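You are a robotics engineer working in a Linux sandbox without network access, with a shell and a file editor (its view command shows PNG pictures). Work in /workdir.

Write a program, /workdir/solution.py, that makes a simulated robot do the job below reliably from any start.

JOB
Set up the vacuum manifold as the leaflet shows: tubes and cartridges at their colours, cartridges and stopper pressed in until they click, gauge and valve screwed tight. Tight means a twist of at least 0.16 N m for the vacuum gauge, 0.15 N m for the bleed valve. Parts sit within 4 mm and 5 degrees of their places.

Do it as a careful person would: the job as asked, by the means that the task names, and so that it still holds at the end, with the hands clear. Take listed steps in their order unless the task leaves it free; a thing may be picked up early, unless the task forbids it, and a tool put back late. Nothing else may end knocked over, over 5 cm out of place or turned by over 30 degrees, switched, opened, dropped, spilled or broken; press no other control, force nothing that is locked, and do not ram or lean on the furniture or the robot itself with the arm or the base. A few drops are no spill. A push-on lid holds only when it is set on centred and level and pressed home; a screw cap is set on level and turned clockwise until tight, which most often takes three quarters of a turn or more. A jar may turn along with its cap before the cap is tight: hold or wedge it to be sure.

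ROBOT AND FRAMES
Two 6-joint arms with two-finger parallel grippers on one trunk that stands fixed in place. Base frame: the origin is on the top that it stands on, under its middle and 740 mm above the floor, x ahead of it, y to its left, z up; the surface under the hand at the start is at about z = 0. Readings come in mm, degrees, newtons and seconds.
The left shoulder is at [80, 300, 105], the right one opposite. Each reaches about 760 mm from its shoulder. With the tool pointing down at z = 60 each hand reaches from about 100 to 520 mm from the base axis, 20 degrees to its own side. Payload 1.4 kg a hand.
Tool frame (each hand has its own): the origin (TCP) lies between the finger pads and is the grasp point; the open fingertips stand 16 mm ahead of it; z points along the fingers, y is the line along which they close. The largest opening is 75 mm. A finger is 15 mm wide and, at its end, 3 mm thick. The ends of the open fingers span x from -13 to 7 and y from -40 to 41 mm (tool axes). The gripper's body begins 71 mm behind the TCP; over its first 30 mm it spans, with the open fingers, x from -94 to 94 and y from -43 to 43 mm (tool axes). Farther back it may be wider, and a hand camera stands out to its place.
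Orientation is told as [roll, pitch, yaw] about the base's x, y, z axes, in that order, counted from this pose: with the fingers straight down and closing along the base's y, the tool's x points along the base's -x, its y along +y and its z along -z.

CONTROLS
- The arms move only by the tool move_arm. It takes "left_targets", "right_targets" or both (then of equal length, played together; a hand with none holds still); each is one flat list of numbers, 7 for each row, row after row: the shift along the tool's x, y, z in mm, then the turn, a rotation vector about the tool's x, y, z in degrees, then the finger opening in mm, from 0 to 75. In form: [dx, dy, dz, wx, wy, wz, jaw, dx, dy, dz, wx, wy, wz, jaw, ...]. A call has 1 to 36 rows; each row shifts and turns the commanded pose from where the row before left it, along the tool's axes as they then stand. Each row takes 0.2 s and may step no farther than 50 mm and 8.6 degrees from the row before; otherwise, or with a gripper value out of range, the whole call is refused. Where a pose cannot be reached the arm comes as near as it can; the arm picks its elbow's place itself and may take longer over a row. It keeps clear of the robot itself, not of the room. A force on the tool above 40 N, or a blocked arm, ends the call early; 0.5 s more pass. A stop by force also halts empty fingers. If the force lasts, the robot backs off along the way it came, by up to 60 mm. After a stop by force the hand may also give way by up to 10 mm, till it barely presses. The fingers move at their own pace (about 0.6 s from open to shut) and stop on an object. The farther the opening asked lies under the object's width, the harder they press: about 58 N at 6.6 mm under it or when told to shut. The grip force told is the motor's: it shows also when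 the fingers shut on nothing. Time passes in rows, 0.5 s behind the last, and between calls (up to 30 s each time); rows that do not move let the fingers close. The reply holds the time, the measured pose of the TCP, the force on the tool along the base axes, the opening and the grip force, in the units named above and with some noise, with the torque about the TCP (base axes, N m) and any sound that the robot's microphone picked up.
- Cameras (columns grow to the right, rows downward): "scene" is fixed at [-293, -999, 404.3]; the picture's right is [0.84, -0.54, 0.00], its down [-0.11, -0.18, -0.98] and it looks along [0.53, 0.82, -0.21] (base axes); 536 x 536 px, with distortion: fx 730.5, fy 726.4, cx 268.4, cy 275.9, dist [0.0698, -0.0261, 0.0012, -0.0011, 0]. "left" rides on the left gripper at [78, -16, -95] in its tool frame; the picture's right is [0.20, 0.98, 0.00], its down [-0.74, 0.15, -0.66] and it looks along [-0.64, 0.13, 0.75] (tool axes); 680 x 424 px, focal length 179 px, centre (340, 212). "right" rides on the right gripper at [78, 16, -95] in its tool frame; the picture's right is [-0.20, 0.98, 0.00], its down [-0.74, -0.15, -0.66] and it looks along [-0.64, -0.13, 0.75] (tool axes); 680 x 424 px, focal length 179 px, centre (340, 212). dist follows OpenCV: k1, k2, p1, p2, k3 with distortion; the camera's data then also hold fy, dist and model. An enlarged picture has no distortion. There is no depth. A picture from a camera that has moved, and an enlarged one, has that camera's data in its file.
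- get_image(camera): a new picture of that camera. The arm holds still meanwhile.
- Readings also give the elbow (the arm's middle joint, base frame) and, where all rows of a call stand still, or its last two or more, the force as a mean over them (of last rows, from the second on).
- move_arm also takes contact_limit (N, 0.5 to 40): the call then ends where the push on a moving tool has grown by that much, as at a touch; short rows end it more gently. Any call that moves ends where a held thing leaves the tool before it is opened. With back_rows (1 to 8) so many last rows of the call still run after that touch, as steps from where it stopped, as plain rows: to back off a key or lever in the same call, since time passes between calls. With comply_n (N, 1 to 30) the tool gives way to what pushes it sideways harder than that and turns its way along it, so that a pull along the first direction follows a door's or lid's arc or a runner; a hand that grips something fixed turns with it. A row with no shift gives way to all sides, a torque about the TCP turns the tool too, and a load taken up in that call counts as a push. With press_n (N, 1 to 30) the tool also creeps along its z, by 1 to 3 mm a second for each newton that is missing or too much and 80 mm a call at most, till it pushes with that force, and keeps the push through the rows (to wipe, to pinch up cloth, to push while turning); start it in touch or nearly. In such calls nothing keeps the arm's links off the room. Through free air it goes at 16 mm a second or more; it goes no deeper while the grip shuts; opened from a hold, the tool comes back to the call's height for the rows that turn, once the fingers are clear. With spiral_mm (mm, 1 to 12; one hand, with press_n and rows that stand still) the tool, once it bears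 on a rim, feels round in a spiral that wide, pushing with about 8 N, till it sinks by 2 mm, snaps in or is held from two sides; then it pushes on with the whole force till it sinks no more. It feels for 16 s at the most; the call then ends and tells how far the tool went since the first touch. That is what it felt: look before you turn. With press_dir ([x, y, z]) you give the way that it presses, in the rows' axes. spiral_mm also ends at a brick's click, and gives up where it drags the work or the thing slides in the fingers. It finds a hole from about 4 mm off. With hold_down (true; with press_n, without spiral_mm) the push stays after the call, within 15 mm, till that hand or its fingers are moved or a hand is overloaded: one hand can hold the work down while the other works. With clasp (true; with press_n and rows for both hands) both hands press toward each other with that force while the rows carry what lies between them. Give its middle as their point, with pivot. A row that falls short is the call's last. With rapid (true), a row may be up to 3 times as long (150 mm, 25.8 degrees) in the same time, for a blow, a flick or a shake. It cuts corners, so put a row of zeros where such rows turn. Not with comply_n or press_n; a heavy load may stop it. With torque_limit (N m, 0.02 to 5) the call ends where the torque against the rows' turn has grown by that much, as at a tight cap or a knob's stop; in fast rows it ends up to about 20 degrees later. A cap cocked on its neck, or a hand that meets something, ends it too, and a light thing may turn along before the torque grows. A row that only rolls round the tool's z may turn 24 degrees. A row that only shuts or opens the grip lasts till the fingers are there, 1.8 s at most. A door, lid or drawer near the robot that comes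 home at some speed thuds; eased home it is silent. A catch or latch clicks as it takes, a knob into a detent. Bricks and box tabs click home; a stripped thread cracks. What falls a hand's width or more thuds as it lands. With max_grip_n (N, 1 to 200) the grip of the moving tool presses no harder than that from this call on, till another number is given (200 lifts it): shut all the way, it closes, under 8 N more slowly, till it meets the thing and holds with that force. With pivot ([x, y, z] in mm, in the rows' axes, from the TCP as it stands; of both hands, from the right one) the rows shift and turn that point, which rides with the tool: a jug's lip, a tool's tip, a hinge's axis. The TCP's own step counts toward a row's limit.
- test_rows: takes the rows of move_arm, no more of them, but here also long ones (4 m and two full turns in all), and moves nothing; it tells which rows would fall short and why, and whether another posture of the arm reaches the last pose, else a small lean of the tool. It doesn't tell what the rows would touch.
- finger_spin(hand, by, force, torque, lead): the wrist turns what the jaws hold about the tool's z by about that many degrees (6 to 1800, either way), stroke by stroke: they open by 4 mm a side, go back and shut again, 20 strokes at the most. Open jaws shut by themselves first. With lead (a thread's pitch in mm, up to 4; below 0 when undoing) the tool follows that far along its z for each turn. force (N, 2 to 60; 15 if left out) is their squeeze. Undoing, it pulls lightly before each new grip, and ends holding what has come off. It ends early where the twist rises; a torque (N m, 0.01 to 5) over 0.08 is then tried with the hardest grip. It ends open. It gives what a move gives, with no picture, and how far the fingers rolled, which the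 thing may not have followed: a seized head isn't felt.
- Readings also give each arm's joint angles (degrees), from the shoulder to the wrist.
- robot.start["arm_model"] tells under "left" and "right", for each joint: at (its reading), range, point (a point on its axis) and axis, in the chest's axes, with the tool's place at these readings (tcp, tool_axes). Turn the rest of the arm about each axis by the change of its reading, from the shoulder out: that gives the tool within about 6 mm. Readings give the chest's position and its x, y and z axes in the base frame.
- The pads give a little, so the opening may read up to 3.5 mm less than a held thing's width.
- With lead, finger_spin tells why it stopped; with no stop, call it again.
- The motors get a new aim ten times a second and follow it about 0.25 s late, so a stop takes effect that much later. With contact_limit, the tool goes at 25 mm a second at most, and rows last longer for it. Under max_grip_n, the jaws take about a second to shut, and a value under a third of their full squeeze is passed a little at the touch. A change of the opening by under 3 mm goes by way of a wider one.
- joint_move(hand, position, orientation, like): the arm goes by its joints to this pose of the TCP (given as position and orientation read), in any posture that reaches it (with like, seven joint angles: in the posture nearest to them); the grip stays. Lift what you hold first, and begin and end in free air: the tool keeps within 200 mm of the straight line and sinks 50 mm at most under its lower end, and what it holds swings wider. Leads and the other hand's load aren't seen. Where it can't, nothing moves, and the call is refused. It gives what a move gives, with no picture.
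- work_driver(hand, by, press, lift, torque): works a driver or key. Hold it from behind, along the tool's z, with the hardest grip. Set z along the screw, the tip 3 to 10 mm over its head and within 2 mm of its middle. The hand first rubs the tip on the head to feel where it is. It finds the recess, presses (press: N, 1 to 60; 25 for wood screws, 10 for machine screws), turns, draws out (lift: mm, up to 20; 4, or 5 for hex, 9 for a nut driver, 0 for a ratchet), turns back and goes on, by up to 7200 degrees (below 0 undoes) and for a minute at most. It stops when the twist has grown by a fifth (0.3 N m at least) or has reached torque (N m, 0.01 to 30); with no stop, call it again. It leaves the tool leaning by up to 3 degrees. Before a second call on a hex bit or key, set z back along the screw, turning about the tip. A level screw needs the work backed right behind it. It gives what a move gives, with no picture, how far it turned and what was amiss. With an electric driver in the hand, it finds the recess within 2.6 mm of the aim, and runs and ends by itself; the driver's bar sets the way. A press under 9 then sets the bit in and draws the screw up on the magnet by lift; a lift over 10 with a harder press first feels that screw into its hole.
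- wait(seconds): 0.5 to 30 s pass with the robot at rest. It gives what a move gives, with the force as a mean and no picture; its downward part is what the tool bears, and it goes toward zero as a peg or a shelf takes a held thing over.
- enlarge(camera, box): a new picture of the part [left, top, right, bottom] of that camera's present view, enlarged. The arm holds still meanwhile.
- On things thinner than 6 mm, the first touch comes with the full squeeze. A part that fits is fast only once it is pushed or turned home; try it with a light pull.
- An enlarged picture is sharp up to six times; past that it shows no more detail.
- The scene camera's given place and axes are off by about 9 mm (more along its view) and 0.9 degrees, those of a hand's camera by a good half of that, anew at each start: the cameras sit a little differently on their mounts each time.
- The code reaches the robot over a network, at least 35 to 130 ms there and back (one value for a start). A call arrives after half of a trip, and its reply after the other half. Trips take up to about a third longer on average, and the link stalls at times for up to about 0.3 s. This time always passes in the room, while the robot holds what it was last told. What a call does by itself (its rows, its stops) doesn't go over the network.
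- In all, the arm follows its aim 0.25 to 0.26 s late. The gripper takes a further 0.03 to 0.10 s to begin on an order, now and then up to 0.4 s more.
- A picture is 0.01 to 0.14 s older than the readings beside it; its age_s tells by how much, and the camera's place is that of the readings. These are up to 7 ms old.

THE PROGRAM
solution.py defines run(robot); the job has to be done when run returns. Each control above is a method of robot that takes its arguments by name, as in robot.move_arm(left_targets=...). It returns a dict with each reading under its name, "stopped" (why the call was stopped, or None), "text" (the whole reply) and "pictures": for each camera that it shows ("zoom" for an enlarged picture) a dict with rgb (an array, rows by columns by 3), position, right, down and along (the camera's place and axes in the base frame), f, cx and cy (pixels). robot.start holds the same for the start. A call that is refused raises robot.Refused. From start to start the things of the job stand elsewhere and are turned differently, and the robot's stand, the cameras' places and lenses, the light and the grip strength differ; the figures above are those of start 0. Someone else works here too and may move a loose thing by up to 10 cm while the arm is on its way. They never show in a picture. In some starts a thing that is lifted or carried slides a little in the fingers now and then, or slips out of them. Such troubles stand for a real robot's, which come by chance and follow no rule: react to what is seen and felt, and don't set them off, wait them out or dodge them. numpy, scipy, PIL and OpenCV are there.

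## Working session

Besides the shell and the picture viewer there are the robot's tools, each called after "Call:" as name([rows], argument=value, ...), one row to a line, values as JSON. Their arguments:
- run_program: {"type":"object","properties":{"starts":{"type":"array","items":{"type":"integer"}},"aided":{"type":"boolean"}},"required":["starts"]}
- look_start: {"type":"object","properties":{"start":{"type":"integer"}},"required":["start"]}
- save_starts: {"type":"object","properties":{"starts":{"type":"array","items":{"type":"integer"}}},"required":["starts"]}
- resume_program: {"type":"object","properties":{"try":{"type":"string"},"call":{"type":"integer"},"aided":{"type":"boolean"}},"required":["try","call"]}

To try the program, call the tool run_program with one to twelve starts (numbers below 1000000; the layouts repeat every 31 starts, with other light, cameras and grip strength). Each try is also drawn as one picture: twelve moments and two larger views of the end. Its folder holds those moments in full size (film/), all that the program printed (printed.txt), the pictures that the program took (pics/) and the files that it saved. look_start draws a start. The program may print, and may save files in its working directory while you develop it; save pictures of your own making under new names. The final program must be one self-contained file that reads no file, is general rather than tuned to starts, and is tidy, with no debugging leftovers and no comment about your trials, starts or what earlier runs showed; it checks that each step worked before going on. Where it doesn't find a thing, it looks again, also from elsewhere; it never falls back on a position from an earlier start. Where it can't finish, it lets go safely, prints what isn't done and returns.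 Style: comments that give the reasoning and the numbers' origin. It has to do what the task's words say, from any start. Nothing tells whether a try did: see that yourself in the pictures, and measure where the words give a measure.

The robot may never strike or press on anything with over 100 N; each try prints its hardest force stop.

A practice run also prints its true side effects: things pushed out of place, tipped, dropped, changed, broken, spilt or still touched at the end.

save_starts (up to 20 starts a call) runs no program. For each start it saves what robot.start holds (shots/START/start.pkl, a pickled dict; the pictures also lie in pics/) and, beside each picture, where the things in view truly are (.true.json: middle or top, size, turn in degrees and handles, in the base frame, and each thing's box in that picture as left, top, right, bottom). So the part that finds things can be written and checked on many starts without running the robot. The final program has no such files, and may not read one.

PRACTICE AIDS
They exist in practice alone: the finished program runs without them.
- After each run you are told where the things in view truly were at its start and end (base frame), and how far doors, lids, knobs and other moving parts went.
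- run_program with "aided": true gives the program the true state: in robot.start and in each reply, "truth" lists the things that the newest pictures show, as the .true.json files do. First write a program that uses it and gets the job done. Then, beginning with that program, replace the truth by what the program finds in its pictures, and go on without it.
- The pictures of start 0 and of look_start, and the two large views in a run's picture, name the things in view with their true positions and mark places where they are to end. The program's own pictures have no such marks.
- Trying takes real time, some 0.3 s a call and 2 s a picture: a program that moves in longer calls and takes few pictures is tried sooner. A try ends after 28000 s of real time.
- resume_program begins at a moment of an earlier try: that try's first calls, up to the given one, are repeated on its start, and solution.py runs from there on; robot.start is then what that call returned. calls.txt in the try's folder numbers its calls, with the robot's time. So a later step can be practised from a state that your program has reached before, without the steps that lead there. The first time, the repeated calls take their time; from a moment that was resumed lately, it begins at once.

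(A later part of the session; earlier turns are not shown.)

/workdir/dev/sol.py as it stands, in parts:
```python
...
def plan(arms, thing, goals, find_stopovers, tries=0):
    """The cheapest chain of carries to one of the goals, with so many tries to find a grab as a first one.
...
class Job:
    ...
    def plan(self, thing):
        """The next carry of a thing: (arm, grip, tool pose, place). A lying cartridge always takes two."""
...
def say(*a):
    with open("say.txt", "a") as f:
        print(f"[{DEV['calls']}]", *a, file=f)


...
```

Call:
run_program(starts=[4,6,7,10,11,14,15,16,18])

```text
start 4: the program ran to its end; ended at 4855 s after 2967 calls; force stops 6, the hardest at 50 N; side effects: none; picture: runs/027_start4/film.png
truly, at the start (base frame, mm): collection rack middle [241.0, 400.0, 53.0], turned -129.0 degrees; manifold lid middle [431.0, 387.0, 22.0], turned -79.0 degrees; red collection tube middle [446.0, -170.0, 54.0], turned -90.0 degrees; yellow collection tube middle [446.0, -258.0, 54.0], turned -90.0 degrees; stopcock middle [157.0, -265.0, 6.0], turned -121.0 degrees; green collection tube middle [446.0, -82.0, 54.0], turned -90.0 degrees; stopcock middle [537.0, -165.0, 6.0], turned -15.0 degrees; blue collection tube middle [446.0, -214.0, 54.0], turned -90.0 degrees; stopcock middle [125.0, -167.0, 6.0], turned 127.0 degrees; purple collection tube middle [446.0, -126.0, 54.0], turned -90.0 degrees; stopcock middle [185.0, -7.0, 6.0], turned -148.0 degrees; red cartridge middle [398.0, -214.0, 42.0], turned 90.0 degrees; yellow cartridge middle [398.0, -82.0, 42.0], turned 90.0 degrees; green cartridge middle [412.0, -351.0, 9.0], turned -133.0 degrees; blue cartridge middle [355.0, -150.0, 9.0], turned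 5.0 degrees; purple cartridge middle [398.0, -170.0, 42.0], turned 90.0 degrees
truly, at the end (base frame, mm): collection rack middle [329.0, 110.0, 61.0], turned -90.0 degrees; manifold lid middle [328.0, 109.0, 138.0], turned -90.0 degrees; red collection tube middle [310.0, 195.0, 61.0], turned -70.0 degrees; stopcock middle [310.0, 194.0, 140.0], turned -13.0 degrees; yellow collection tube middle [310.0, 162.0, 61.0], turned -19.0 degrees; stopcock middle [309.0, 160.0, 140.0], turned -90.0 degrees; green collection tube middle [311.0, 127.0, 61.0], turned -70.0 degrees; stopcock middle [250.0, -70.0, 32.0], turned -90.0 degrees; blue collection tube middle [310.0, 94.0, 61.0], turned -50.0 degrees; stopcock middle [310.0, 92.0, 140.0], turned -91.0 degrees; purple collection tube middle [311.0, 59.0, 61.0], turned -69.0 degrees; stopcock middle [310.0, 58.0, 140.0], turned -89.0 degrees; red cartridge middle [398.0, -214.0, 42.0], turned 90.0 degrees; yellow cartridge middle [398.0, -82.0, 42.0], turned 90.0 degrees; green cartridge middle [412.0, -351.0, 9.0], turned -133.0 degrees; blue cartridge middle [355.0, -150.0, 9.0], turned 5.0 degrees
e
1345 the stopcock does not show where it was left
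1372 the left arm was stopped: stopped in row 2 (left hand): the force on the tool passed its limit at 42 N (the readings are from after the stop); the commanded pose is now the measured one
1389 the stopcock does not show where it was left
1411 something holds the left hand back
1438 the stopcock does not show where it was left
1460 something holds the left hand back
1477 the stopcock does not show where it was left
1499 something holds the left hand back
1516 the stopcock does not show where it was left
1538 something holds the left hand back
1555 the stopcock does not show where it was left
1577 something holds the left hand back
1594 the stopcock does not show where it was left
1616 something holds the left hand back
1633 the stopcock does not show where it was left
1660 the left arm was stopped: stopped in row 2 (left hand): the force on the tool passed its limit at 50 N (the readings are from after the stop); the commanded pose is now the measured one
1677 the stopcock does not show where it was left
1704 the left arm was stopped: stopped in row 2 (left hand): the force on the tool passed its limit at 48 N (the readings are from after the stop); the commanded pose is now the measured one
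1721 the stopcock does not show where it was left
1744 something holds the left hand back
1762 the stopcock does not show where it was left
1790 the left arm was stopped: stopped in row 2 (left hand): the force on the tool passed its limit at 48 N (the readings are from after the stop); the commanded pose is now the measured one
1807 the stopcock does not show where it was left
missing [('stopcock', None)] []
missing [('stopcock', None)] []
missing [('stopcock', None)] []
2276 the right arm was stopped on its way: None
2279 the right arm was stopped on its way: None
2282 the right arm was stopped on its way: None
2285 the right arm was stopped on its way: None
2288 the stopcock does not show at its place
missing [('stopcock', None)] []
missing [('stopcock', None)] []
missing [('stopcock', None)] []
2795 something holds the right hand back
2872 the stopcock does not go into its hole
2941 the stopcock does not show where it was left
stopped: a part was not found
CHECKPOINT end call 2964 cpu 464 {'move_arm': (1826, 5722, 15505), 'enlarge': (1028, 1144, 0), 'get_image': (110, 114, 0)}
not done: ['red cartridge', 'yellow cartridge', 'purple cartridge', 'green cartridge', 'blue cartridge', 'stopcock (not found)'] rss 309

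start 6: the program ran to its end; ended at 3073 s after 2108 calls; force stops 0; side effects: vm cock2 is still touched; picture: runs/027_start6/film.png
truly, at the start (base frame, mm): collection rack middle [195.0, 449.0, 53.0], turned 70.0 degrees; manifold lid middle [443.0, 391.0, 22.0], turned -89.0 degrees; red collection tube middle [446.0, -170.0, 54.0], turned -90.0 degrees; stopcock middle [295.0, 266.0, 6.0], turned -166.0 degrees; yellow collection tube middle [446.0, -258.0, 54.0], turned -90.0 degrees; stopcock middle [187.0, 267.0, 6.0], turned -97.0 degrees; green collection tube middle [446.0, -82.0, 54.0], turned -90.0 degrees; stopcock middle [566.0, -152.0, 6.0], turned 175.0 degrees; blue collection tube middle [446.0, -214.0, 54.0], turned -90.0 degrees; stopcock middle [348.0, -33.0, 6.0], turned 10.0 degrees; purple collection tube middle [446.0, -126.0, 54.0], turned -90.0 degrees; stopcock middle [165.0, -85.0, 6.0], turned -60.0 degrees; red cartridge middle [398.0, -214.0, 42.0], turned 90.0 degrees; yellow cartridge middle [473.0, 1.0, 9.0], turned -119.0 degrees; green cartridge middle [382.0, -343.0, 9.0], turned 39.0 degrees; blue cartridge middle [398.0, -126.0, 42.0], turned 90.0 degrees
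truly, at the end (base frame, mm): collection rack middle [327.0, 107.0, 61.0], turned -89.0 degrees; manifold lid middle [329.0, 108.0, 138.0], turned -90.0 degrees; stopcock middle [310.0, 193.0, 140.0], turned -75.0 degrees; yellow collection tube middle [308.0, 157.0, 61.0], turned -21.0 degrees; stopcock middle [310.0, 57.0, 140.0], turned -88.0 degrees; stopcock middle [311.0, 196.0, 184.0], turned -70.0 degrees; stopcock middle [310.0, 125.0, 140.0], turned -89.0 degrees; red cartridge middle [398.0, -214.0, 42.0], turned 90.0 degrees; yellow cartridge middle [473.0, 1.0, 9.0], turned -119.0 degrees; green cartridge middle [382.0, -343.0, 9.0], turned 39.0 degrees; blue cartridge middle [398.0, -126.0, 42.0], turned 90.0 degrees; purple cartridge middle [398.0, -170.0, 42.0], turned 90.0 degrees; port stopper middle [310.0, 23.0, 136.0], turned 100.0 degrees; vacuum gauge middle [353.0, 184.0, 150.0], turned 93.0 degrees; bleed valve middle [353.0, 32.0, 153.0], turned -146.0 degrees; glass chamber middle [328.0, 109.0, 61.0], turned -90.0 degrees
CHECKPOINT found call 132 cpu 24 
253 the red tube does not go into its hole
445 the yellow tube does not go into its hole
552 the gauge does not show at its place
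578 the valve does not show where it was left
738 the gauge does not go into its hole
801 the gauge does not go into its hole
846 the gauge does not show where it was left
946 something holds the right hand back
1048 the stopcock does not show where it was left
missing [('stopcock', None)] []
missing [('stopcock', None)] []
missing [('stopcock', None)] []
1424 something holds the right hand back
1428 the right arm was stopped on its way: out of reach
1529 the stopcock does not show where it was left
missing [('stopcock', None)] []
missing [('stopcock', None)] []
missing [('stopcock', None)] []
1909 something holds the right hand back
1934 something holds the left hand back
1961 something holds the left hand back
1984 something holds the left hand back
2007 something holds the left hand back
2033 something holds the left hand back
2059 something holds the left hand back
2106 something holds the left hand back
2107 there is no place to put the stopcock down
2107 there is no place to put the stopcock down
2107 there is no place to put the stopcock down
stopped: there is no place to put the stopcock down
CHECKPOINT end call 2107 cpu 296 {'move_arm': (1265, 4247, 9984), 'enlarge': (769, 908, 0), 'get_image': (73, 92, 0)}
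while withdrawing: there is no place to put the stopcock down
not done: ['red cartridge', 'blue cartridge', 'purple cartridge', 'yellow cartridge', 'stopcock', 'stopcock', 'green cartridge', 'stopcock (not found)'] rss 309

start 7: the program ran to its end; ended at 757 s after 563 calls; force stops 0; side effects: vm lid is still touched; picture: runs/027_start7/film.png
truly, at the start (base frame, mm): collection rack middle [148.0, 127.0, 53.0], turned 92.0 degrees; manifold lid middle [414.0, 250.0, 22.0], turned -33.0 degrees; red collection tube middle [477.0, -345.0, 54.0], turned -91.0 degrees; stopcock middle [155.0, -121.0, 6.0], turned 65.0 degrees; yellow collection tube middle [475.0, -433.0, 54.0], turned -91.0 degrees; stopcock middle [156.0, -238.0, 6.0], turned -106.0 degrees; green collection tube middle [478.0, -257.0, 54.0], turned -91.0 degrees; stopcock middle [107.0, -422.0, 6.0], turned 43.0 degrees; stopcock middle [99.0, -509.0, 6.0], turned 81.0 degrees; purple collection tube middle [477.0, -301.0, 54.0], turned -91.0 degrees; stopcock middle [436.0, -157.0, 6.0], turned -115.0 degrees; red cartridge middle [428.0, -388.0, 42.0], turned 89.0 degrees; yellow cartridge middle [363.0, -237.0, 9.0], turned -103.0 degrees; green cartridge middle [380.0, -519.0, 9.0], turned 22.0 degrees; blue cartridge middle [429.0, -300.0, 42.0], turned 89.0 degrees; purple cartridge middle [429.0, -344.0, 42.0], turned 89.0 degrees
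truly, at the end (base frame, mm): collection rack middle [328.0, -91.0, 61.0], turned -90.0 degrees; manifold lid middle [366.0, 190.0, 28.0], turned -151.0 degrees; red collection tube middle [310.0, -6.0, 61.0], turned 68.0 degrees; stopcock middle [155.0, -121.0, 6.0], turned 65.0 degrees; yellow collection tube middle [309.0, -39.0, 61.0], turned -19.0 degrees; stopcock middle [156.0, -238.0, 6.0], turned -106.0 degrees; stopcock middle [107.0, -422.0, 6.0], turned 43.0 degrees; stopcock middle [99.0, -509.0, 6.0], turned 81.0 degrees; red cartridge middle [428.0, -388.0, 42.0], turned 89.0 degrees; green cartridge middle [380.0, -519.0, 9.0], turned 22.0 degrees; blue cartridge middle [429.0, -300.0, 42.0], turned 89.0 degrees; purple cartridge middle [429.0, -344.0, 42.0], turned 89.0 degrees; port stopper middle [176.0, -528.0, 8.0], turned 105.0 degrees; vacuum gauge middle [301.0, -325.0, 42.0], turned 90.0 degrees; bleed valve middle [359.0, -471.0, 13.0], turned 91.0 degrees; glass chamber middle [327.0, -90.0, 61.0], turned -90.0 degrees
missing [('stopper', None)] []
CHECKPOINT found call 220 cpu 38 
442 something holds the left hand back
445 something holds the left hand back
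448 something holds the left hand back
470 something holds the left hand back
492 something holds the left hand back
495 something holds the left hand back
519 something holds the right hand back
522 something holds the right hand back
525 something holds the right hand back
547 something holds the right hand back
550 something holds the right hand back
553 something holds the right hand back
556 something holds the right hand back
stopped: something holds the right hand back
CHECKPOINT end call 559 cpu 81 {'move_arm': (323, 762, 2259), 'enlarge': (217, 217, 0), 'get_image': (19, 22, 0)}
while withdrawing: something holds the right hand back
not done: ['lid', 'red cartridge', 'blue cartridge', 'purple cartridge', 'gauge', 'stopcock', 'stopcock', 'stopcock', 'stopcock', 'yellow cartridge', 'valve', 'green cartridge', 'stopcock', 'stopper'] rss 291

start 10: the program ran to its end; ended at 3481 s after 2253 calls; force stops 0; side effects: none; picture: runs/027_start10/film.png
truly, at the start (base frame, mm): collection rack middle [222.0, 436.0, 53.0], turned -1.0 degrees; manifold lid middle [431.0, 519.0, 22.0], turned 79.0 degrees; red collection tube middle [458.0, -169.0, 54.0], turned -86.0 degrees; stopcock middle [255.0, -50.0, 6.0], turned 106.0 degrees; yellow collection tube middle [464.0, -257.0, 54.0], turned -86.0 degrees; stopcock middle [461.0, -334.0, 6.0], turned 132.0 degrees; green collection tube middle [452.0, -81.0, 54.0], turned -86.0 degrees; stopcock middle [166.0, -280.0, 6.0], turned 93.0 degrees; blue collection tube middle [461.0, -213.0, 54.0], turned -86.0 degrees; stopcock middle [227.0, 122.0, 6.0], turned 76.0 degrees; purple collection tube middle [455.0, -125.0, 54.0], turned -86.0 degrees; stopcock middle [534.0, -214.0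, 6.0], turned 27.0 degrees; red cartridge middle [413.0, -216.0, 42.0], turned 94.0 degrees; yellow cartridge middle [356.0, -85.0, 9.0], turned -176.0 degrees; green cartridge middle [379.0, -314.0, 9.0], turned -139.0 degrees; blue cartridge middle [407.0, -128.0, 42.0], turned 94.0 degrees
truly, at the end (base frame, mm): collection rack middle [327.0, 109.0, 61.0], turned -89.0 degrees; manifold lid middle [326.0, 111.0, 138.0], turned -89.0 degrees; red collection tube middle [306.0, 193.0, 61.0], turned -61.0 degrees; stopcock middle [306.0, 128.0, 140.0], turned -89.0 degrees; stopcock middle [306.0, 162.0, 140.0], turned 22.0 degrees; stopcock middle [307.0, 94.0, 140.0], turned -89.0 degrees; stopcock middle [308.0, 60.0, 140.0], turned -91.0 degrees; stopcock middle [305.0, 196.0, 140.0], turned -88.0 degrees; red cartridge middle [413.0, -216.0, 42.0], turned 94.0 degrees; yellow cartridge middle [356.0, -85.0, 9.0], turned -176.0 degrees; green cartridge middle [379.0, -314.0, 9.0], turned -139.0 degrees; blue cartridge middle [407.0, -128.0, 42.0], turned 94.0 degrees; purple cartridge middle [359.0, -204.0, 9.0], turned 178.0 degrees; port stopper middle [308.0, 26.0, 136.0], turned -177.0 degrees; vacuum gauge middle [349.0, 188.0, 150.0], turned 90.0 degrees; bleed valve middle [351.0, 36.0, 153.0], turned 22.0 degrees
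missing [('stopcock', None)] []
missing [('stopcock', None)] []
CHECKPOINT found call 395 cpu 62 
498 the red tube does not go into its hole
650 the yellow tube does not show where it was left
716 the gauge does not show at its place
833 the stopcock does not show at its place
909 the stopcock does not show where it was left
940 the stopcock does not show where it was left
962 the stopcock does not show at its place
1001 the stopcock does not show at its place
missing [('stopcock', None)] []
missing [('stopcock', None)] []
missing [('stopcock', None)] []
1312 something holds the right hand back
1315 something holds the right hand back
1316 the stopper slipped out of the fingers
1339 the stopcock does not show where it was left
missing [('stopcock', None)] []
missing [('stopcock', None)] []
missing [('stopcock', None)] []
1691 the stopcock does not show where it was left
1756 something holds the left hand back
1761 something holds the right hand back
1776 something holds the right hand back
1788 the stopcock does not show at its place
1806 something holds the right hand back
1819 something holds the left hand back
1855 something holds the left hand back
1878 something holds the left hand back
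1901 something holds the left hand back
1924 something holds the left hand back
1927 something holds the left hand back
1930 something holds the left hand back
1933 something holds the left hand back
1945 the stopcock does not show at its place
1963 something holds the left hand back
1989 the stopcock does not show where it was left
2005 something holds the left hand back
2029 something holds the left hand back
2033 something holds the left hand back
2050 the stopcock does not show where it was left
2061 something holds the left hand back
2137 something holds the left hand back
2160 something holds the left hand back
2183 something holds the left hand back
2200 the stopcock does not show where it was left
2211 something holds the left hand back
2215 the stopcock does not show at its place
stopped: a part was not found
CHECKPOINT end call 2250 cpu 370 {'move_arm': (1244, 4256, 11334), 'enlarge': (913, 1129, 0), 'get_image': (93, 130, 0)}
not done: ['red cartridge', 'blue cartridge', 'purple cartridge', 'yellow cartridge', 'green cartridge', 'stopcock (not found)'] rss 315

start 11: the program ran to its end; ended at 1066 s after 838 calls; force stops 5, the hardest at 51 N; side effects: vm tank is still touched; vm tube2 is still touched; picture: runs/027_start11/film.png
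truly, at the start (base frame, mm): collection rack middle [239.0, 274.0, 53.0], turned 175.0 degrees; manifold lid middle [487.0, 363.0, 22.0], turned -90.0 degrees; red collection tube middle [436.0, -281.0, 54.0], turned -90.0 degrees; stopcock middle [550.0, -281.0, 6.0], turned 144.0 degrees; yellow collection tube middle [436.0, -369.0, 54.0], turned -90.0 degrees; stopcock middle [216.0, 24.0, 6.0], turned -38.0 degrees; green collection tube middle [436.0, -193.0, 54.0], turned -90.0 degrees; stopcock middle [431.0, -52.0, 6.0], turned -85.0 degrees; blue collection tube middle [436.0, -325.0, 54.0], turned -90.0 degrees; stopcock middle [324.0, -465.0, 6.0], turned -110.0 degrees; purple collection tube middle [436.0, -237.0, 54.0], turned -90.0 degrees; stopcock middle [151.0, -215.0, 6.0], turned 80.0 degrees; red cartridge middle [388.0, -325.0, 42.0], turned 90.0 degrees; yellow cartridge middle [371.0, -139.0, 9.0], turned 111.0 degrees; green cartridge middle [411.0, -459.0, 9.0], turned -126.0 degrees; blue cartridge middle [388.0, -237.0, 42.0], turned 90.0 degrees
truly, at the end (base frame, mm): collection rack middle [327.0, 12.0, 61.0], turned -90.0 degrees; manifold lid middle [487.0, 363.0, 22.0], turned -90.0 degrees; red collection tube middle [308.0, 98.0, 61.0], turned -169.0 degrees; stopcock middle [550.0, -281.0, 6.0], turned 144.0 degrees; yellow collection tube middle [436.0, -237.0, 54.0], turned 123.0 degrees; stopcock middle [216.0, 24.0, 6.0], turned -38.0 degrees; green collection tube middle [435.0, -191.0, 99.0], turned -176.0 degrees; stopcock middle [431.0, -52.0, 6.0], turned -85.0 degrees; blue collection tube middle [308.0, 29.0, 61.0], turned 46.0 degrees; stopcock middle [324.0, -465.0, 6.0], turned -110.0 degrees; purple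 collection tube middle [309.0, -6.0, 61.0], turned 39.0 degrees; stopcock middle [151.0, -215.0, 6.0], turned 80.0 degrees; red cartridge middle [388.0, -325.0, 42.0], turned 90.0 degrees; yellow cartridge middle [371.0, -139.0, 9.0], turned 111.0 degrees; green cartridge middle [411.0, -459.0, 9.0], turned -126.0 degrees; blue cartridge middle [388.0, -237.0, 42.0], turned 90.0 degrees
CHECKPOINT found call 147 cpu 29 
150 the rack does not show at its place
290 the red tube does not go into its hole
394 the green tube does not go into its hole
569 the yellow tube does not go into its hole
617 the red tube does not show where it was left
678 the green tube does not show at its place
701 something holds the right hand back
706 something holds the right hand back
798 the green tube does not go into its hole
806 the right arm was stopped: stopped in row 2 (right hand): the force on the tool passed its limit at 47 N (the readings are from after the stop); the commanded pose is now the measured one
814 the right arm was stopped: stopped in row 1 (right hand): the force on the tool passed its limit at 51 N (the readings are from after the stop); the commanded pose is now the measured one
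821 the right arm was stopped: stopped in row 1 (right hand): the force on the tool passed its limit at 42 N (the readings are from after the stop); the commanded pose is now the measured one
stopped: the right arm was stopped: stopped in row 1 (right hand): the force on the tool passed its limit at 44 N (the readings are from after the stop); the commanded pose is now the measured one
CHECKPOINT end call 829 cpu 87 {'move_arm': (580, 1259, 3106), 'enlarge': (236, 237, 0), 'get_image': (13, 17, 0)}
while withdrawing: the right arm was stopped: stopped in row 1 (right hand): the force on the tool passed its limit at 44 N (the readings are from after the stop); the commanded pose is now the measured one
not done: ['lid', 'green tube', 'yellow tube', 'red cartridge', 'blue cartridge', 'purple cartridge', 'gauge', 'valve', 'stopcock', 'stopcock', 'yellow cartridge', 'stopcock', 'green cartridge', 'stopcock', 'stopcock', 'stopper'] rss 293

start 14: the program ran to its end; ended at 1069 s after 682 calls; force stops 0; side effects: none; picture: runs/027_start14/film.png
truly, at the start (base frame, mm): collection rack middle [91.0, 666.0, 53.0], turned -25.0 degrees; manifold lid middle [329.0, 722.0, 22.0], turned -80.0 degrees; red collection tube middle [429.0, 278.0, 54.0], turned -85.0 degrees; stopcock middle [140.0, 531.0, 6.0], turned 140.0 degrees; yellow collection tube middle [437.0, 191.0, 54.0], turned -85.0 degrees; stopcock middle [135.0, 403.0, 6.0], turned 28.0 degrees; green collection tube middle [422.0, 366.0, 54.0], turned -85.0 degrees; stopcock middle [150.0, 223.0, 6.0], turned -102.0 degrees; blue collection tube middle [433.0, 235.0, 54.0], turned -85.0 degrees; stopcock middle [309.0, 279.0, 6.0], turned 40.0 degrees; purple collection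 tube middle [426.0, 322.0, 54.0], turned -85.0 degrees; red cartridge middle [305.0, 118.0, 9.0], turned -171.0 degrees; yellow cartridge middle [374.0, 362.0, 42.0], turned 95.0 degrees; green cartridge middle [444.0, 92.0, 9.0], turned -51.0 degrees; blue cartridge middle [378.0, 318.0, 42.0], turned 95.0 degrees; purple cartridge middle [381.0, 274.0, 42.0], turned 95.0 degrees
truly, at the end (base frame, mm): collection rack middle [278.0, 460.0, 61.0], turned -90.0 degrees; manifold lid middle [277.0, 461.0, 138.0], turned -90.0 degrees; stopcock middle [140.0, 531.0, 6.0], turned 140.0 degrees; yellow collection tube middle [259.0, 510.0, 61.0], turned -110.0 degrees; stopcock middle [135.0, 403.0, 6.0], turned 28.0 degrees; blue collection tube middle [259.0, 443.0, 61.0], turned -40.0 degrees; stopcock middle [309.0, 279.0, 6.0], turned 40.0 degrees; red cartridge middle [305.0, 118.0, 9.0], turned -171.0 degrees; yellow cartridge middle [374.0, 362.0, 42.0], turned 95.0 degrees; green cartridge middle [444.0, 92.0, 9.0], turned -51.0 degrees; blue cartridge middle [378.0, 318.0, 42.0], turned 95.0 degrees; purple cartridge middle [381.0, 274.0, 42.0], turned 95.0 degrees; port stopper middle [59.0, 63.0, 8.0], turned 85.0 degrees; vacuum gauge middle [301.0, 207.0, 16.0], turned -118.0 degrees; bleed valve middle [301.0, 385.0, 153.0], turned 79.0 degrees; wide tube adapter middle [187.0, -605.0, 45.0], turned -90.0 degrees
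missing [('cartridge', 'yellow'), ('gauge', None)] []
missing [('gauge', None)] []
missing [('gauge', None)] []
CHECKPOINT found call 418 cpu 77 
stopped: a part was not found
CHECKPOINT end call 679 cpu 103 {'move_arm': (337, 996, 3487), 'enlarge': (309, 318, 0), 'get_image': (33, 40, 0)}
not done: ['blue cartridge', 'purple cartridge', 'red cartridge', 'stopcock', 'green cartridge', 'stopcock', 'stopcock', 'stopcock', 'stopper', 'stopcock', 'yellow cartridge', 'gauge (not found)'] rss 306

start 15: the program ran to its end; ended at 484 s after 365 calls; force stops 0; side effects: vm lid is still touched; picture: runs/027_start15/film.png
truly, at the start (base frame, mm): collection rack middle [103.0, 644.0, 53.0], turned -42.0 degrees; manifold lid middle [383.0, 911.0, 22.0], turned -16.0 degrees; red collection tube middle [399.0, 282.0, 54.0], turned -90.0 degrees; stopcock middle [177.0, 409.0, 6.0], turned 110.0 degrees; yellow collection tube middle [399.0, 194.0, 54.0], turned -90.0 degrees; stopcock middle [219.0, 97.0, 6.0], turned -17.0 degrees; green collection tube middle [400.0, 370.0, 54.0], turned -90.0 degrees; stopcock middle [563.0, 272.0, 6.0], turned 167.0 degrees; blue collection tube middle [399.0, 238.0, 54.0], turned -90.0 degrees; stopcock middle [1.0, 465.0, 6.0], turned -133.0 degrees; purple collection tube middle [400.0, 326.0, 54.0], turned -90.0 degrees; stopcock middle [138.0, 309.0, 6.0], turned -164.0 degrees; red cartridge middle [313.0, 220.0, 9.0], turned 6.0 degrees; yellow cartridge middle [314.0, 375.0, 9.0], turned 152.0 degrees; green cartridge middle [323.0, 112.0, 9.0], turned -73.0 degrees; blue cartridge middle [285.0, 354.0, 9.0], turned -2.0 degrees
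truly, at the end (base frame, mm): collection rack middle [279.0, 559.0, 61.0], turned -90.0 degrees; manifold lid middle [191.0, 828.0, 25.0], turned -47.0 degrees; red collection tube middle [260.0, 643.0, 61.0], turned 0.0 degrees; stopcock middle [177.0, 409.0, 6.0], turned 110.0 degrees; yellow collection tube middle [260.0, 610.0, 61.0], turned 90.0 degrees; stopcock middle [219.0, 97.0, 6.0], turned -17.0 degrees; green collection tube middle [260.0, 576.0, 61.0], turned -122.0 degrees; stopcock middle [563.0, 272.0, 6.0], turned 167.0 degrees; blue collection tube middle [259.0, 543.0, 61.0], turned -11.0 degrees; stopcock middle [1.0, 465.0, 6.0], turned -133.0 degrees; purple collection tube middle [259.0, 508.0, 61.0], turned -61.0 degrees; stopcock middle [138.0, 309.0, 6.0], turned -164.0 degrees; red cartridge middle [313.0, 220.0, 9.0], turned 6.0 degrees; yellow cartridge middle [314.0, 375.0, 9.0], turned 152.0 degrees; green cartridge middle [323.0, 112.0, 9.0], turned -73.0 degrees; blue cartridge middle [285.0, 354.0, 9.0], turned -2.0 degrees
CHECKPOINT found call 149 cpu 29 
349 something holds the left hand back
352 something holds the left hand back
355 something holds the left hand back
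358 something holds the left hand back
stopped: something holds the left hand back
CHECKPOINT end call 361 cpu 46 {'move_arm': (207, 435, 1500), 'enlarge': (141, 136, 0), 'get_image': (13, 15, 0)}
while withdrawing: something holds the left hand back
not done: ['lid', 'purple cartridge', 'gauge', 'valve', 'stopcock', 'stopcock', 'red cartridge', 'green cartridge', 'stopcock', 'stopcock', 'blue cartridge', 'yellow cartridge', 'stopcock', 'stopper'] rss 290

start 16: the program ran to its end; ended at 2789 s after 2249 calls; force stops 0; side effects: none; picture: runs/027_start16/film.png
truly, at the start (base frame, mm): collection rack middle [89.0, 679.0, 53.0], turned 163.0 degrees; manifold lid middle [441.0, 852.0, 22.0], turned 162.0 degrees; red collection tube middle [463.0, 196.0, 54.0], turned -86.0 degrees; stopcock middle [432.0, 498.0, 6.0], turned -119.0 degrees; yellow collection tube middle [468.0, 108.0, 54.0], turned -86.0 degrees; stopcock middle [318.0, 63.0, 6.0], turned -6.0 degrees; green collection tube middle [457.0, 284.0, 54.0], turned -86.0 degrees; stopcock middle [335.0, 33.0, 6.0], turned 105.0 degrees; blue collection tube middle [466.0, 152.0, 54.0], turned -86.0 degrees; stopcock middle [139.0, 127.0, 6.0], turned -170.0 degrees; purple collection tube middle [460.0, 240.0, 54.0], turned -86.0 degrees; stopcock middle [189.0, 353.0, 6.0], turned 139.0 degrees; red cartridge middle [418.0, 149.0, 42.0], turned 94.0 degrees; yellow cartridge middle [435.0, 385.0, 9.0], turned -164.0 degrees; green cartridge middle [421.0, 105.0, 42.0], turned 94.0 degrees; blue cartridge middle [378.0, 208.0, 9.0], turned -23.0 degrees
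truly, at the end (base frame, mm): collection rack middle [329.0, 510.0, 61.0], turned -90.0 degrees; manifold lid middle [328.0, 510.0, 141.0], turned -91.0 degrees; red collection tube middle [310.0, 595.0, 61.0], turned -38.0 degrees; stopcock middle [309.0, 528.0, 142.0], turned -93.0 degrees; yellow collection tube middle [311.0, 562.0, 61.0], turned -11.0 degrees; stopcock middle [449.0, 270.0, 44.0], turned -17.0 degrees; green collection tube middle [310.0, 527.0, 61.0], turned -140.0 degrees; stopcock middle [310.0, 562.0, 142.0], turned -91.0 degrees; blue collection tube middle [309.0, 493.0, 61.0], turned -11.0 degrees; stopcock middle [372.0, 531.0, 147.0], turned -17.0 degrees; purple collection tube middle [309.0, 459.0, 61.0], turned -120.0 degrees; stopcock middle [308.0, 494.0, 142.0], turned -88.0 degrees; red cartridge middle [407.0, 279.0, 42.0], turned 110.0 degrees; yellow cartridge middle [307.0, 562.0, 196.0], turned 91.0 degrees; green cartridge middle [305.0, 528.0, 196.0], turned 151.0 degrees; blue cartridge middle [304.0, 494.0, 196.0], turned 102.0 degrees
CHECKPOINT found call 136 cpu 26 
388 the gauge does not show at its place
673 the stopcock does not show at its place
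707 the stopcock does not show where it was left
812 the stopcock was missed by the fingers
837 the stopcock does not show where it was left
846 the left arm was stopped: out of reach
977 the stopcock does not show at its place
1053 something holds the left hand back
1123 something holds the left hand back
1160 the yellow cartridge does not show at its place
1182 the blue cartridge does not show at its place
1191 something holds the left hand back
1266 the purple cartridge does not go into its hole
1329 the yellow cartridge does not show where it was left
1378 something holds the left hand back
1470 the purple cartridge does not go into its hole
1562 the red cartridge does not go into its hole
1653 the purple cartridge does not go into its hole
1772 the red cartridge does not go into its hole
1804 something holds the left hand back
1809 something holds the left hand back
1902 the red cartridge does not go into its hole
1994 the red cartridge does not go into its hole
2114 the red cartridge does not go into its hole
2118 something holds the left hand back
2210 the red cartridge does not go into its hole
2214 something holds the left hand back
2219 something holds the left hand back
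2224 something holds the left hand back
stopped: something holds the left hand back
CHECKPOINT end call 2229 cpu 243 {'move_arm': (1676, 4341, 7013), 'enlarge': (540, 664, 0), 'get_image': (13, 14, 0)}
not done: ['red cartridge', 'purple cartridge'] rss 292

start 18: the program ran to its end; ended at 2877 s after 2454 calls; force stops 0; side effects: none; picture: runs/027_start18/film.png
truly, at the start (base frame, mm): collection rack middle [161.0, 673.0, 53.0], turned 171.0 degrees; manifold lid middle [203.0, 871.0, 22.0], turned -12.0 degrees; red collection tube middle [417.0, 157.0, 54.0], turned -93.0 degrees; stopcock middle [177.0, 544.0, 6.0], turned -148.0 degrees; yellow collection tube middle [412.0, 69.0, 54.0], turned -93.0 degrees; stopcock middle [267.0, 154.0, 6.0], turned 4.0 degrees; green collection tube middle [422.0, 244.0, 54.0], turned -93.0 degrees; stopcock middle [367.0, 321.0, 6.0], turned -81.0 degrees; blue collection tube middle [415.0, 113.0, 54.0], turned -93.0 degrees; stopcock middle [147.0, 390.0, 6.0], turned -16.0 degrees; purple collection tube middle [420.0, 200.0, 54.0], turned -93.0 degrees; stopcock middle [361.0, -18.0, 6.0], turned 133.0 degrees; red cartridge middle [367.0, 115.0, 42.0], turned 87.0 degrees; yellow cartridge middle [304.0, 298.0, 9.0], turned -17.0 degrees; green cartridge middle [319.0, 57.0, 9.0], turned -149.0 degrees; blue cartridge middle [372.0, 203.0, 42.0], turned 87.0 degrees
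truly, at the end (base frame, mm): collection rack middle [275.0, 459.0, 61.0], turned -89.0 degrees; manifold lid middle [277.0, 460.0, 138.0], turned -89.0 degrees; red collection tube middle [255.0, 545.0, 61.0], turned 80.0 degrees; stopcock middle [257.0, 476.0, 140.0], turned -88.0 degrees; yellow collection tube middle [256.0, 510.0, 61.0], turned -29.0 degrees; stopcock middle [406.0, 302.0, 6.0], turned 37.0 degrees; green collection tube middle [256.0, 476.0, 61.0], turned -129.0 degrees; stopcock middle [403.0, 244.0, 44.0], turned -8.0 degrees; blue collection tube middle [257.0, 443.0, 61.0], turned -10.0 degrees; stopcock middle [394.0, 188.0, 49.0], turned 136.0 degrees; purple collection tube middle [257.0, 407.0, 61.0], turned -119.0 degrees; stopcock middle [257.0, 510.0, 140.0], turned -90.0 degrees; red cartridge middle [374.0, 246.0, 42.0], turned 29.0 degrees; yellow cartridge middle [259.0, 512.0, 195.0], turned 80.0 degrees; green cartridge middle [257.0, 476.0, 194.0], turned 106.0 degrees; blue cartridge middle [372.0, 204.0, 42.0], turned 73.0 degrees
CHECKPOINT found call 136 cpu 25 
350 the gauge does not show at its place
515 the stopcock does not show where it was left
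629 the stopcock does not show where it was left
860 something holds the left hand back
901 something holds the left hand back
961 something holds the left hand back
980 the yellow cartridge does not show at its place
1087 the red cartridge does not go into its hole
1178 the blue cartridge does not go into its hole
1269 the purple cartridge does not go into its hole
1401 the red cartridge does not go into its hole
1434 something holds the left hand back
1525 the purple cartridge does not go into its hole
1620 the red cartridge does not go into its hole
1739 the blue cartridge does not go into its hole
1831 the blue cartridge does not go into its hole
1922 the blue cartridge does not go into its hole
2042 the blue cartridge does not go into its hole
2133 the blue cartridge does not go into its hole
2224 the blue cartridge does not go into its hole
2343 the blue cartridge does not go into its hole
2434 the blue cartridge does not go into its hole
stopped: the blue cartridge does not get into its place
CHECKPOINT end call 2451 cpu 239 {'move_arm': (1883, 4502, 7426), 'enlarge': (555, 648, 0), 'get_image': (13, 15, 0)}
not done: ['red cartridge', 'blue cartridge', 'purple cartridge'] rss 289
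```

```bash
cd /workdir; cat dev/say.py dev/fits.py; python3 dev/say.py 027_start7 425 446 | cut -c1-200
```

```text
import sys,re
out=[];last=False
for l in open(f'/workdir/runs/{sys.argv[1]}/say.txt'):
    l=l.rstrip(); n=int(re.match(r'\[(\d+)\]',l).group(1))
    if len(sys.argv)>2 and n<int(sys.argv[2]): continue
    if len(sys.argv)>3 and n>int(sys.argv[3]): break
    if ' step ' in l:
        s=re.sub(r'\s+',' ',l.split('step')[1]).replace('[ ','[').replace(' ]',']')
        if last: out[-1]+=s
        else: out.append(f'[{n}] steps'+s)
        last=True
    else: out.append(re.sub(r' +',' ',l)[:260]); last=False
print('\n'.join(out))
import sys,cv2,glob,numpy as np
run=sys.argv[1]; fs=[]
for a in sys.argv[2:]:
    n,_,key=a.partition(':')
    fs+=[f for f in sorted(glob.glob(f'/workdir/runs/{run}/fit/{int(n):04d}_*')) if key in f.split('/')[-1]]
ims=[cv2.resize(cv2.imread(f),(680,424)) for f in fs]
if len(ims)%2: ims.append(ims[0]*0)
cv2.imwrite('/tmp/w/m.png',np.vstack([np.hstack(ims[i:i+2]) for i in range(0,len(ims),2)]))
[427] fit 203 rack g0.88 n562 p0.00 [322.9 -95.1 7.8]
[427] residual 1.9
[428] fit 204 purple tube g0.74 n195 p0.80 [ 303.8 -146.5 11.6]
[428] moved by [ 0.2 -0.3 1.7] tilt 0.1
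[428] left purple tube [0.4 0.6 0.2]
[428] CHECKPOINT tube
[428] plan lid 0.9 hops 1 left slant 37.5 w 13 31 first 0.5
[431] fit 205 lid g0.99 n411 p0.00 [412. 242.4 -1.1]
[431] residual 2.3
[432] steps [-2.6 1.1 -0.9] [-1.4 -0.9 -0.5] [0.6 -0.6 0.7] [0.3 -0.1 0.4] [-0.6 -0.2 -0.3]
[437] closed 13.9 of 13 grip 49.8
[439] fit 206 held lid g0.99 n358 p0.00 [409. 245.1 6.8]
[439] grip changed [ 0.5 -0. -0.5] [ 0.2 -0. 0.1] tip [-0.6 0.3 0.1]
[441] fit 207 held lid g0.94 n358 p0.00 [318.9 -87.8 129.8]
[441] grip changed [-0.1 0.2 0. ] [ 0. -0. -0.] tip [ 0.1 -0.1 0. ]
[442] steps [-3.5 6.1 -6.1]
[442] TROUBLE something holds the left hand back
[444] fit 208 held lid g0.98 n358 p0.00 [408.3 251.4 6.7]
[444] grip changed [ 0. -0. -0.1] [ 0. -0. 0.1] tip [-0.1 -0.1 0.1]
[445] steps [-9.3 0.1 -5.4]
[445] TROUBLE something holds the left hand back
```

```bash
cd /workdir && cat > dev/tr.py <<'EOF'
import sys,re,subprocess
pat=sys.argv[1]; n=int(sys.argv[2]); lim=int(sys.argv[3])
for run in sys.argv[4:]:
    L=subprocess.run(['python3','/workdir/dev/say.py',run],capture_output=True,text=True).stdout.splitlines()
    L=[l for l in L if not re.search('residual|CHECKP|grip changed',l)]
    c=0; plan=''
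    for i,l in enumerate(L):
        if re.search(r'\] (plan|twist) ',l): plan=l
        if 'TROUBLE' in l and re.search(pat,l):
            c+=1
            if c>lim: break
            print(run[4:],plan[:70],'||',' '.join(x[:170] for x in L[i-n:i]))
EOF
python3 dev/tr.py "holds the" 1 5 027_start{4,6,10,11,15,16,18}
```

```text
start4 [400] plan lid 1.6 hops 1 left slant 22.5 w 50.6 68.6 first 0.8 || [414] steps [-7.6 4.7 -2.]
start4 [1126] plan stopcock 1.8 hops 1 right slant -42 w 22 31.0 first 0.5 || [1140] steps [5.8 -4.2 -3.8]
start4 [1149] plan stopper 2.6 hops 1 right slant -50 w 14.8 23.8 first 0.5 || [1152] steps [7.7 -1.7 -2.1]
start4 [1179] plan stopcock 1.9 hops 1 left slant 62 w 22 31.0 first 0.5 || [1197] steps [-3.8 -5.3 4.2] [-3.6 -5.5 6.3]
start4 [1222] plan stopcock 2.7 hops 1 left slant 22.5 w 22 31.0 first 1.3 || [1238] steps [9.8 -5.7 2.5]
start6 [934] plan stopcock 17.5 hops 2 right slant 0 w 0 32.0 first 9.8 || [946] steps [-7.6 -3.9 5.]
start6 [1409] plan stopcock 9.9 hops 2 right slant -117 w 22 31.0 first 0.9 || [1424] steps [-3.3 -2.6 9.2]
start6 [1893] plan stopcock 2.4 hops 1 right slant 62 w 22 31.0 first 1.0 || [1909] steps [9.1 -1. 2.1]
start6 [1918] plan stopcock 1.4 hops 1 left slant -42 w 22 31.0 first 0.5 || [1934] steps [1.6 -7.6 14.3]
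start6 [1943] plan stopcock 1.4 hops 1 left slant -42 w 22 31.0 first 0.5 || [1960] steps [-0.4 -3.8 6.3] [0.5 -5. 7.9]
start10 [1296] plan stopper 4.9 hops 1 right slant 68 w 14.8 23.8 first 2.7 || [1312] steps [-3.5 3.2 7.4]
start10 [1296] plan stopper 4.9 hops 1 right slant 68 w 14.8 23.8 first 2.7 || [1315] steps [-2.7 3.9 7.5]
start10 [1751] plan stopcock 1.5 hops 1 left slant -42 w 22 31.0 first 0.5 || [1756] steps [7.1 5.1 4.5]
start10 [1757] plan stopcock 22.6 hops 2 right slant 0 w 0 52.0 first 15.0 || [1761] steps [-0.4 -4. 15.7]
start10 [1762] plan stopcock 3.6 hops 1 right slant 68 w 22 31.0 first 1.6 || [1776] steps [5.7 1.7 16.3]
start11 [684] plan yellow tube 4.1 hops 1 right slant 37.5 w 15.8 24.8 first 3 || [701] steps [-1.8 30.1 20.9]
start11 [684] plan yellow tube 4.1 hops 1 right slant 37.5 w 15.8 24.8 first 3 || [706] steps [-3.6 4.1 7.4]
start15 [336] plan lid 2.7 hops 1 left slant 60 w 50.6 68.6 first 1.4 || [349] steps [-6.1 -2.8 -9.7]
start15 [336] plan lid 2.7 hops 1 left slant 60 w 50.6 68.6 first 1.4 || [352] steps [-1.3 -3.1 -7.3]
start15 [336] plan lid 2.7 hops 1 left slant 60 w 50.6 68.6 first 1.4 || [355] steps [-0.3 -7.3 -6.7]
start15 [336] plan lid 2.7 hops 1 left slant 60 w 50.6 68.6 first 1.4 || [358] steps [-2.1 -7.8 -7.6]
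start16 [1011] plan red cartridge 0.9 hops 1 left slant 37.5 w 20.8 29.8 first || [1053] steps [4.8 5.2 4.2]
start16 [1098] plan purple cartridge 0.9 hops 1 left slant 37.5 w 20.8 29.8 fi || [1122] steps [6.7 2.6 3.2] [10.7 7. 6.2]
start16 [1185] plan red cartridge 3.4 hops 1 left slant 37.5 w 20.8 29.8 first || [1189] steps [-0.3 4. -2.1] [-0.6 -0.4 0.3] [0.8 -0.7 3.8]
start16 [1363] plan red cartridge 4.9 hops 1 left slant 52.5 w 20.8 29.8 first || [1378] steps [-5.4 3. -5.2]
start16 [1789] plan red cartridge 3.4 hops 1 left slant 37.5 w 20.8 29.8 first || [1804] steps [-1.8 2.8 -7.9]
start18 [836] plan red cartridge 0.9 hops 1 left slant 37.5 w 20.8 29.8 first  || [860] steps [4.4 6.2 3.2]
start18 [877] plan blue cartridge 1.3 hops 1 left slant 37.5 w 20.8 29.8 first || [901] steps [6.9 3.9 3.4]
start18 [918] plan purple cartridge 1.6 hops 1 left slant 37.5 w 20.8 29.8 fir || [960] steps [6.1 3.7 3.4] [11.5 4.7 6.3]
start18 [1419] plan blue cartridge 4.9 hops 1 left slant 52.5 w 20.8 29.8 firs || [1434] steps [7. 1.1 3.9]
```

```bash
cd /workdir && python3 dev/say.py 027_start4 1120 1345 | grep -v "residual\|CHECKP\|grip changed" | cut -c1-210 | head -120
```

```text
[1120] steps [0.3 -0.7 0.3]
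[1121] closed 12.0 of 13 grip 56.1
[1125] fit 557 lid g0.86 n440 p0.00 [322.6 114.9 114.2]
[1126] lever [3.2 0. ] yaw -90.0
[1126] fit 558 stopcock g0.96 n149 p0.80 [304.2 97.8 112.9]
[1126] moved by [-0.3 1. -0.5] tilt 0.4
[1126] left stopcock [-0.3 1. -0.5]
[1126] askew -0.2
[1126] plan stopcock 1.8 hops 1 right slant -42 w 22 31.0 first 0.5
[1128] lever [ 2.6 -1.4] yaw -14.5
[1128] fit 559 stopcock g0.93 n138 p0.93 [ 538.3 -137.5 5.6]
[1128] moved by [-0.3 -1.4 -0.7] tilt 0.2
[1129] steps [5.9 -4.6 -2.3] [-1. -0.5 -2.4] [-0.4 -0.1 0.3] [0.8 0.6 1.8] [-0.2 0.9 1.6]
[1134] closed 21.2 of 22 grip 56.2
[1136] fit 560 held stopcock g0.82 n80 p0.00 [ 539.3 -135.4 18. ]
[1138] fit 561 held stopcock g0.79 n76 p0.00 [309.8 127.8 146.7]
[1139] fit 562 lid g0.97 n273 p0.00 [322. 115.1 113.8]
[1140] steps [5.8 -4.2 -3.8]
[1140] TROUBLE something holds the right hand back
[1142] fit 563 held stopcock g0.82 n76 p0.00 [250.1 191.6 21.7]
[1143] steps [4.8 -4. 0.5] [0.8 -2.7 -3.2] [0.2 -1. -0.5] [0.2 1. -0.]
[1149] lever [ 2.6 -1.4] yaw -41.8
[1149] fit 564 stopcock g0.95 n149 p0.93 [244.1 197.4 5.5]
[1149] moved by [-1.2 1.3 -1.2] tilt 0.4
[1149] left stopcock [-1. 2.3 -1. ]
[1149] plan stopper 2.6 hops 1 right slant -50 w 14.8 23.8 first 0.5
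[1151] fit 565 stopper g0.88 n107 p0.86 [ 267. -315.2 6.2]
[1151] moved by [ 0.2 0.6 -0.4] tilt 0.2
[1152] steps [7.7 -1.7 -2.1]
[1152] TROUBLE something holds the right hand back
[1153] plan stopcock 8.4 hops 2 right slant -92 w 22 31.0 first 0.5
[1155] lever [ 3.2 -1.8] yaw -120.9
[1155] fit 566 stopcock g0.96 n216 p0.89 [ 173.6 -273.6 6.3]
[1155] moved by [-0.4 2.5 0.1] tilt 0.2
[1156] steps [5.7 -4.4 -1.4] [0.1 -1. -1.2] [0.1 0.1 0.3] [0.2 0. -0.6] [-0.3 0.2 0.4]
[1161] closed 21.4 of 22 grip 55.9
[1163] fit 567 held stopcock g0.90 n162 p0.00 [ 173.1 -274.9 19.5]
[1165] fit 568 held stopcock g0.87 n162 p0.00 [ 199.2 -323.9 17.8]
[1166] steps [4.5 -3.4 -2.1] [0.2 -1. -0.4] [-0.4 -0.4 -0.3] [0.2 -0.2 0.6]
[1172] lever [ 3.2 -1.8] yaw -160.9
[1172] fit 569 stopcock g0.92 n213 p0.87 [ 195.5 -320.8 6.8]
[1172] moved by [-0. 0.1 -0.6] tilt 0.3
[1172] left stopcock [ 0.2 -0.1 0.3]
[1172] plan stopcock 1.4 hops 1 left slant -42 w 22 31.0 first 0.5
[1175] lever [ 2.6 -1.4] yaw -159.6
[1175] fit 570 stopcock g0.87 n159 p0.41 [ 195.3 -320. 6. ]
[1175] TROUBLE the stopcock does not show at its place
[1177] lever [-1.8 -1.8] yaw -161.2
[1177] fit 571 stopcock g0.61 n210 p0.38 [ 196.1 -320.5 7.2]
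[1179] lever [ 3.2 -1.8] yaw -158.1
[1179] fit 572 stopcock g0.95 n231 p0.87 [ 196.5 -322. 7.3]
[1179] moved by [ 1. -1.2 0.5] tilt 0.6
[1179] plan stopcock 1.9 hops 1 left slant 62 w 22 31.0 first 0.5
[1182] lever [ 3.2 -1.8] yaw -43.6
[1182] fit 573 stopcock g0.98 n192 p1.00 [245.3 200.2 6.6]
[1182] moved by [1.1 2.8 1. ] tilt 0.3
[1183] steps [1.2 -1.1 -1.1] [0.4 1.1 0.7] [0. -1.5 0.4] [-1.2 0.1 0.3] [1. -0. -0.4]
[1188] closed 21.4 of 22 grip 55.8
[1190] fit 574 held stopcock g0.90 n185 p0.00 [247.8 199.7 19. ]
[1192] fit 575 held stopcock g0.80 n183 p0.00 [298.5 195.7 145.2]
[1193] fit 576 lid g0.85 n439 p0.00 [323.7 114.5 114.8]
[1194] steps [-1.5 -3.9 0.2] [-3.3 -3.4 3.7]
[1196] fit 577 held stopcock g0.89 n183 p0.00 [297.7 198.8 144. ]
[1196] fit 577 aim lid g0.88 n428 p0.00 [322.9 114. 114.2]
[1196] aim changed [ 0.6 0.2 -0.3]
[1197] steps [-3.8 -5.3 4.2] [-3.6 -5.5 6.3]
[1198] TROUBLE something holds the left hand back
[1201] fit 578 held stopcock g0.84 n183 p0.00 [ 247.9 -147.7 43.9]
[1202] fit 579 block g0.93 n256 p0.00 [ 270.9 -167. 1.2]
[1203] steps [2. -0.8 1.1] [1.2 1.5 3.4]
[1205] fit 580 held stopcock g0.80 n178 p0.00 [ 245.4 -139.5 35.5]
[1205] fit 580 aim block g0.95 n221 p0.00 [ 272.6 -166.2 1. ]
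[1205] aim changed [-0.1 -0.3 0.1]
[1206] steps [0.4 -0.7 1.4] [0.3 -0.5 1.] [0.2 0.3 0.] [0.1 -0.5 0.1] [-0.5 -1.2 0.7] [-0.2 -0.8 -1.3] [0.5 -0.9 0.3]
[1215] fit 581 block g0.77 n213 p0.00 [ 273.3 -165.4 2. ]
[1216] lever [ 3.2 -1.8] yaw -80.6
[1216] fit 582 stopcock g0.80 n120 p0.50 [ 245.7 -146.3 6.2]
[1216] TROUBLE the stopcock does not show where it was left
[1219] fit 583 block g0.97 n337 p0.00 [ 272.1 -165.2 1.1]
[1221] fit 584 block g0.82 n293 p0.00 [ 272.5 -165.5 0.3]
[1222] lever [2.6 0. ] yaw -81.8
[1222] fit 585 stopcock g0.92 n154 p0.75 [ 244.4 -146. 6.3]
[1222] moved by [-0.1 0.2 0.3] tilt 0.2
[1222] plan stopcock 2.7 hops 1 left slant 22.5 w 22 31.0 first 1.3
[1225] fit 586 block g0.83 n312 p0.00 [ 272.3 -166. 0.8]
[1226] lever [ 2.6 -1.4] yaw -82.1
[1226] fit 587 stopcock g0.88 n143 p0.40 [ 244.7 -145.8 6.2]
[1227] steps [2. 0.2 3.7] [0.6 0.8 2.4] [0.9 0.8 1.6] [0.4 -0.8 -2.3] [-0.1 -0.2 -0.6]
[1232] closed 20.8 of 22 grip 56.0
[1234] fit 588 held stopcock g0.94 n162 p0.00 [ 244.5 -147.7 36.1]
[1236] fit 589 held stopcock g0.85 n162 p0.00 [309.4 196. 149.1]
[1237] fit 590 lid g0.90 n423 p0.00 [323. 116.3 114.8]
[1238] steps [9.8 -5.7 2.5]
[1238] TROUBLE something holds the left hand back
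[1240] fit 591 held stopcock g0.93 n162 p0.00 [246.3 -66.1 40. ]
[1241] fit 592 block g0.86 n229 p0.00 [ 271.6 -166.3 0.8]
[1242] steps [2.2 -0. 0.7] [2.7 -0.6 2.4]
[1244] fit 593 held stopcock g0.90 n162 p0.00 [246.5 -62.2 35. ]
[1244] fit 593 aim block g0.84 n205 p0.00 [ 272.6 -165.9 0.9]
[1244] aim changed [ 0.1 0. -0.1]
[1245] steps [0.4 0.8 2.8] [-0.7 0.5 -0.5] [-1.1 -0.6 1.] [-1. -0.2 0.4] [-1.2 -0.8 1.3] [-0.5 -0.4 1.6] [-0.6 -0.4 1.4]
[1254] fit 594 block g0.86 n237 p0.00 [ 273.9 -165.6 1.5]
[1255] lever [ 2.6 -1.4] yaw -88.3
[1255] fit 595 stopcock g0.85 n143 p0.40 [244.9 -66.1 6.5]
[1255] TROUBLE the stopcock does not show where it was left
[1258] fit 596 block g1.00 n300 p0.00 [ 272.4 -165.1 1.2]
[1260] fit 597 block g0.93 n360 p0.00 [ 272.8 -166.8 -1. ]
[1261] lever [2.6 0. ] yaw -89.2
[1261] fit 598 stopcock g0.91 n151 p0.87 [244.1 -67. 4.2]
[1261] moved by [-0.4 -1.1 -1.7] tilt 0.2
[1261] plan stopcock 4.2 hops 1 left slant 22.5 w 22 31.0 first 2.8
[1264] fit 599 block g0.84 n239 p0.00 [ 271.6 -166.2 0.8]
[1265] lever [ 2.6 -1.4] yaw -89.7
[1265] fit 600 stopcock g0.85 n143 p0.50 [243.3 -67.1 5.5]
[1266] steps [3.9 0.3 3.8] [1. 1.3 0.5] [0.1 -0. 1.5] [0.1 -2. 0.9] [0.6 -0.5 -1.4]
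[1271] closed 20.8 of 22 grip 55.3
[1273] fit 601 held stopcock g0.88 n162 p0.00 [244.4 -67.8 34.7]
[1275] fit 602 held stopcock g0.86 n162 p0.00 [298.3 202.7 147.3]
[1276] fit 603 lid g0.89 n456 p0.00 [323.5 115.4 114.9]
[1277] steps [-0. 0.8 0.3] [-2.2 0.3 2.5]
```

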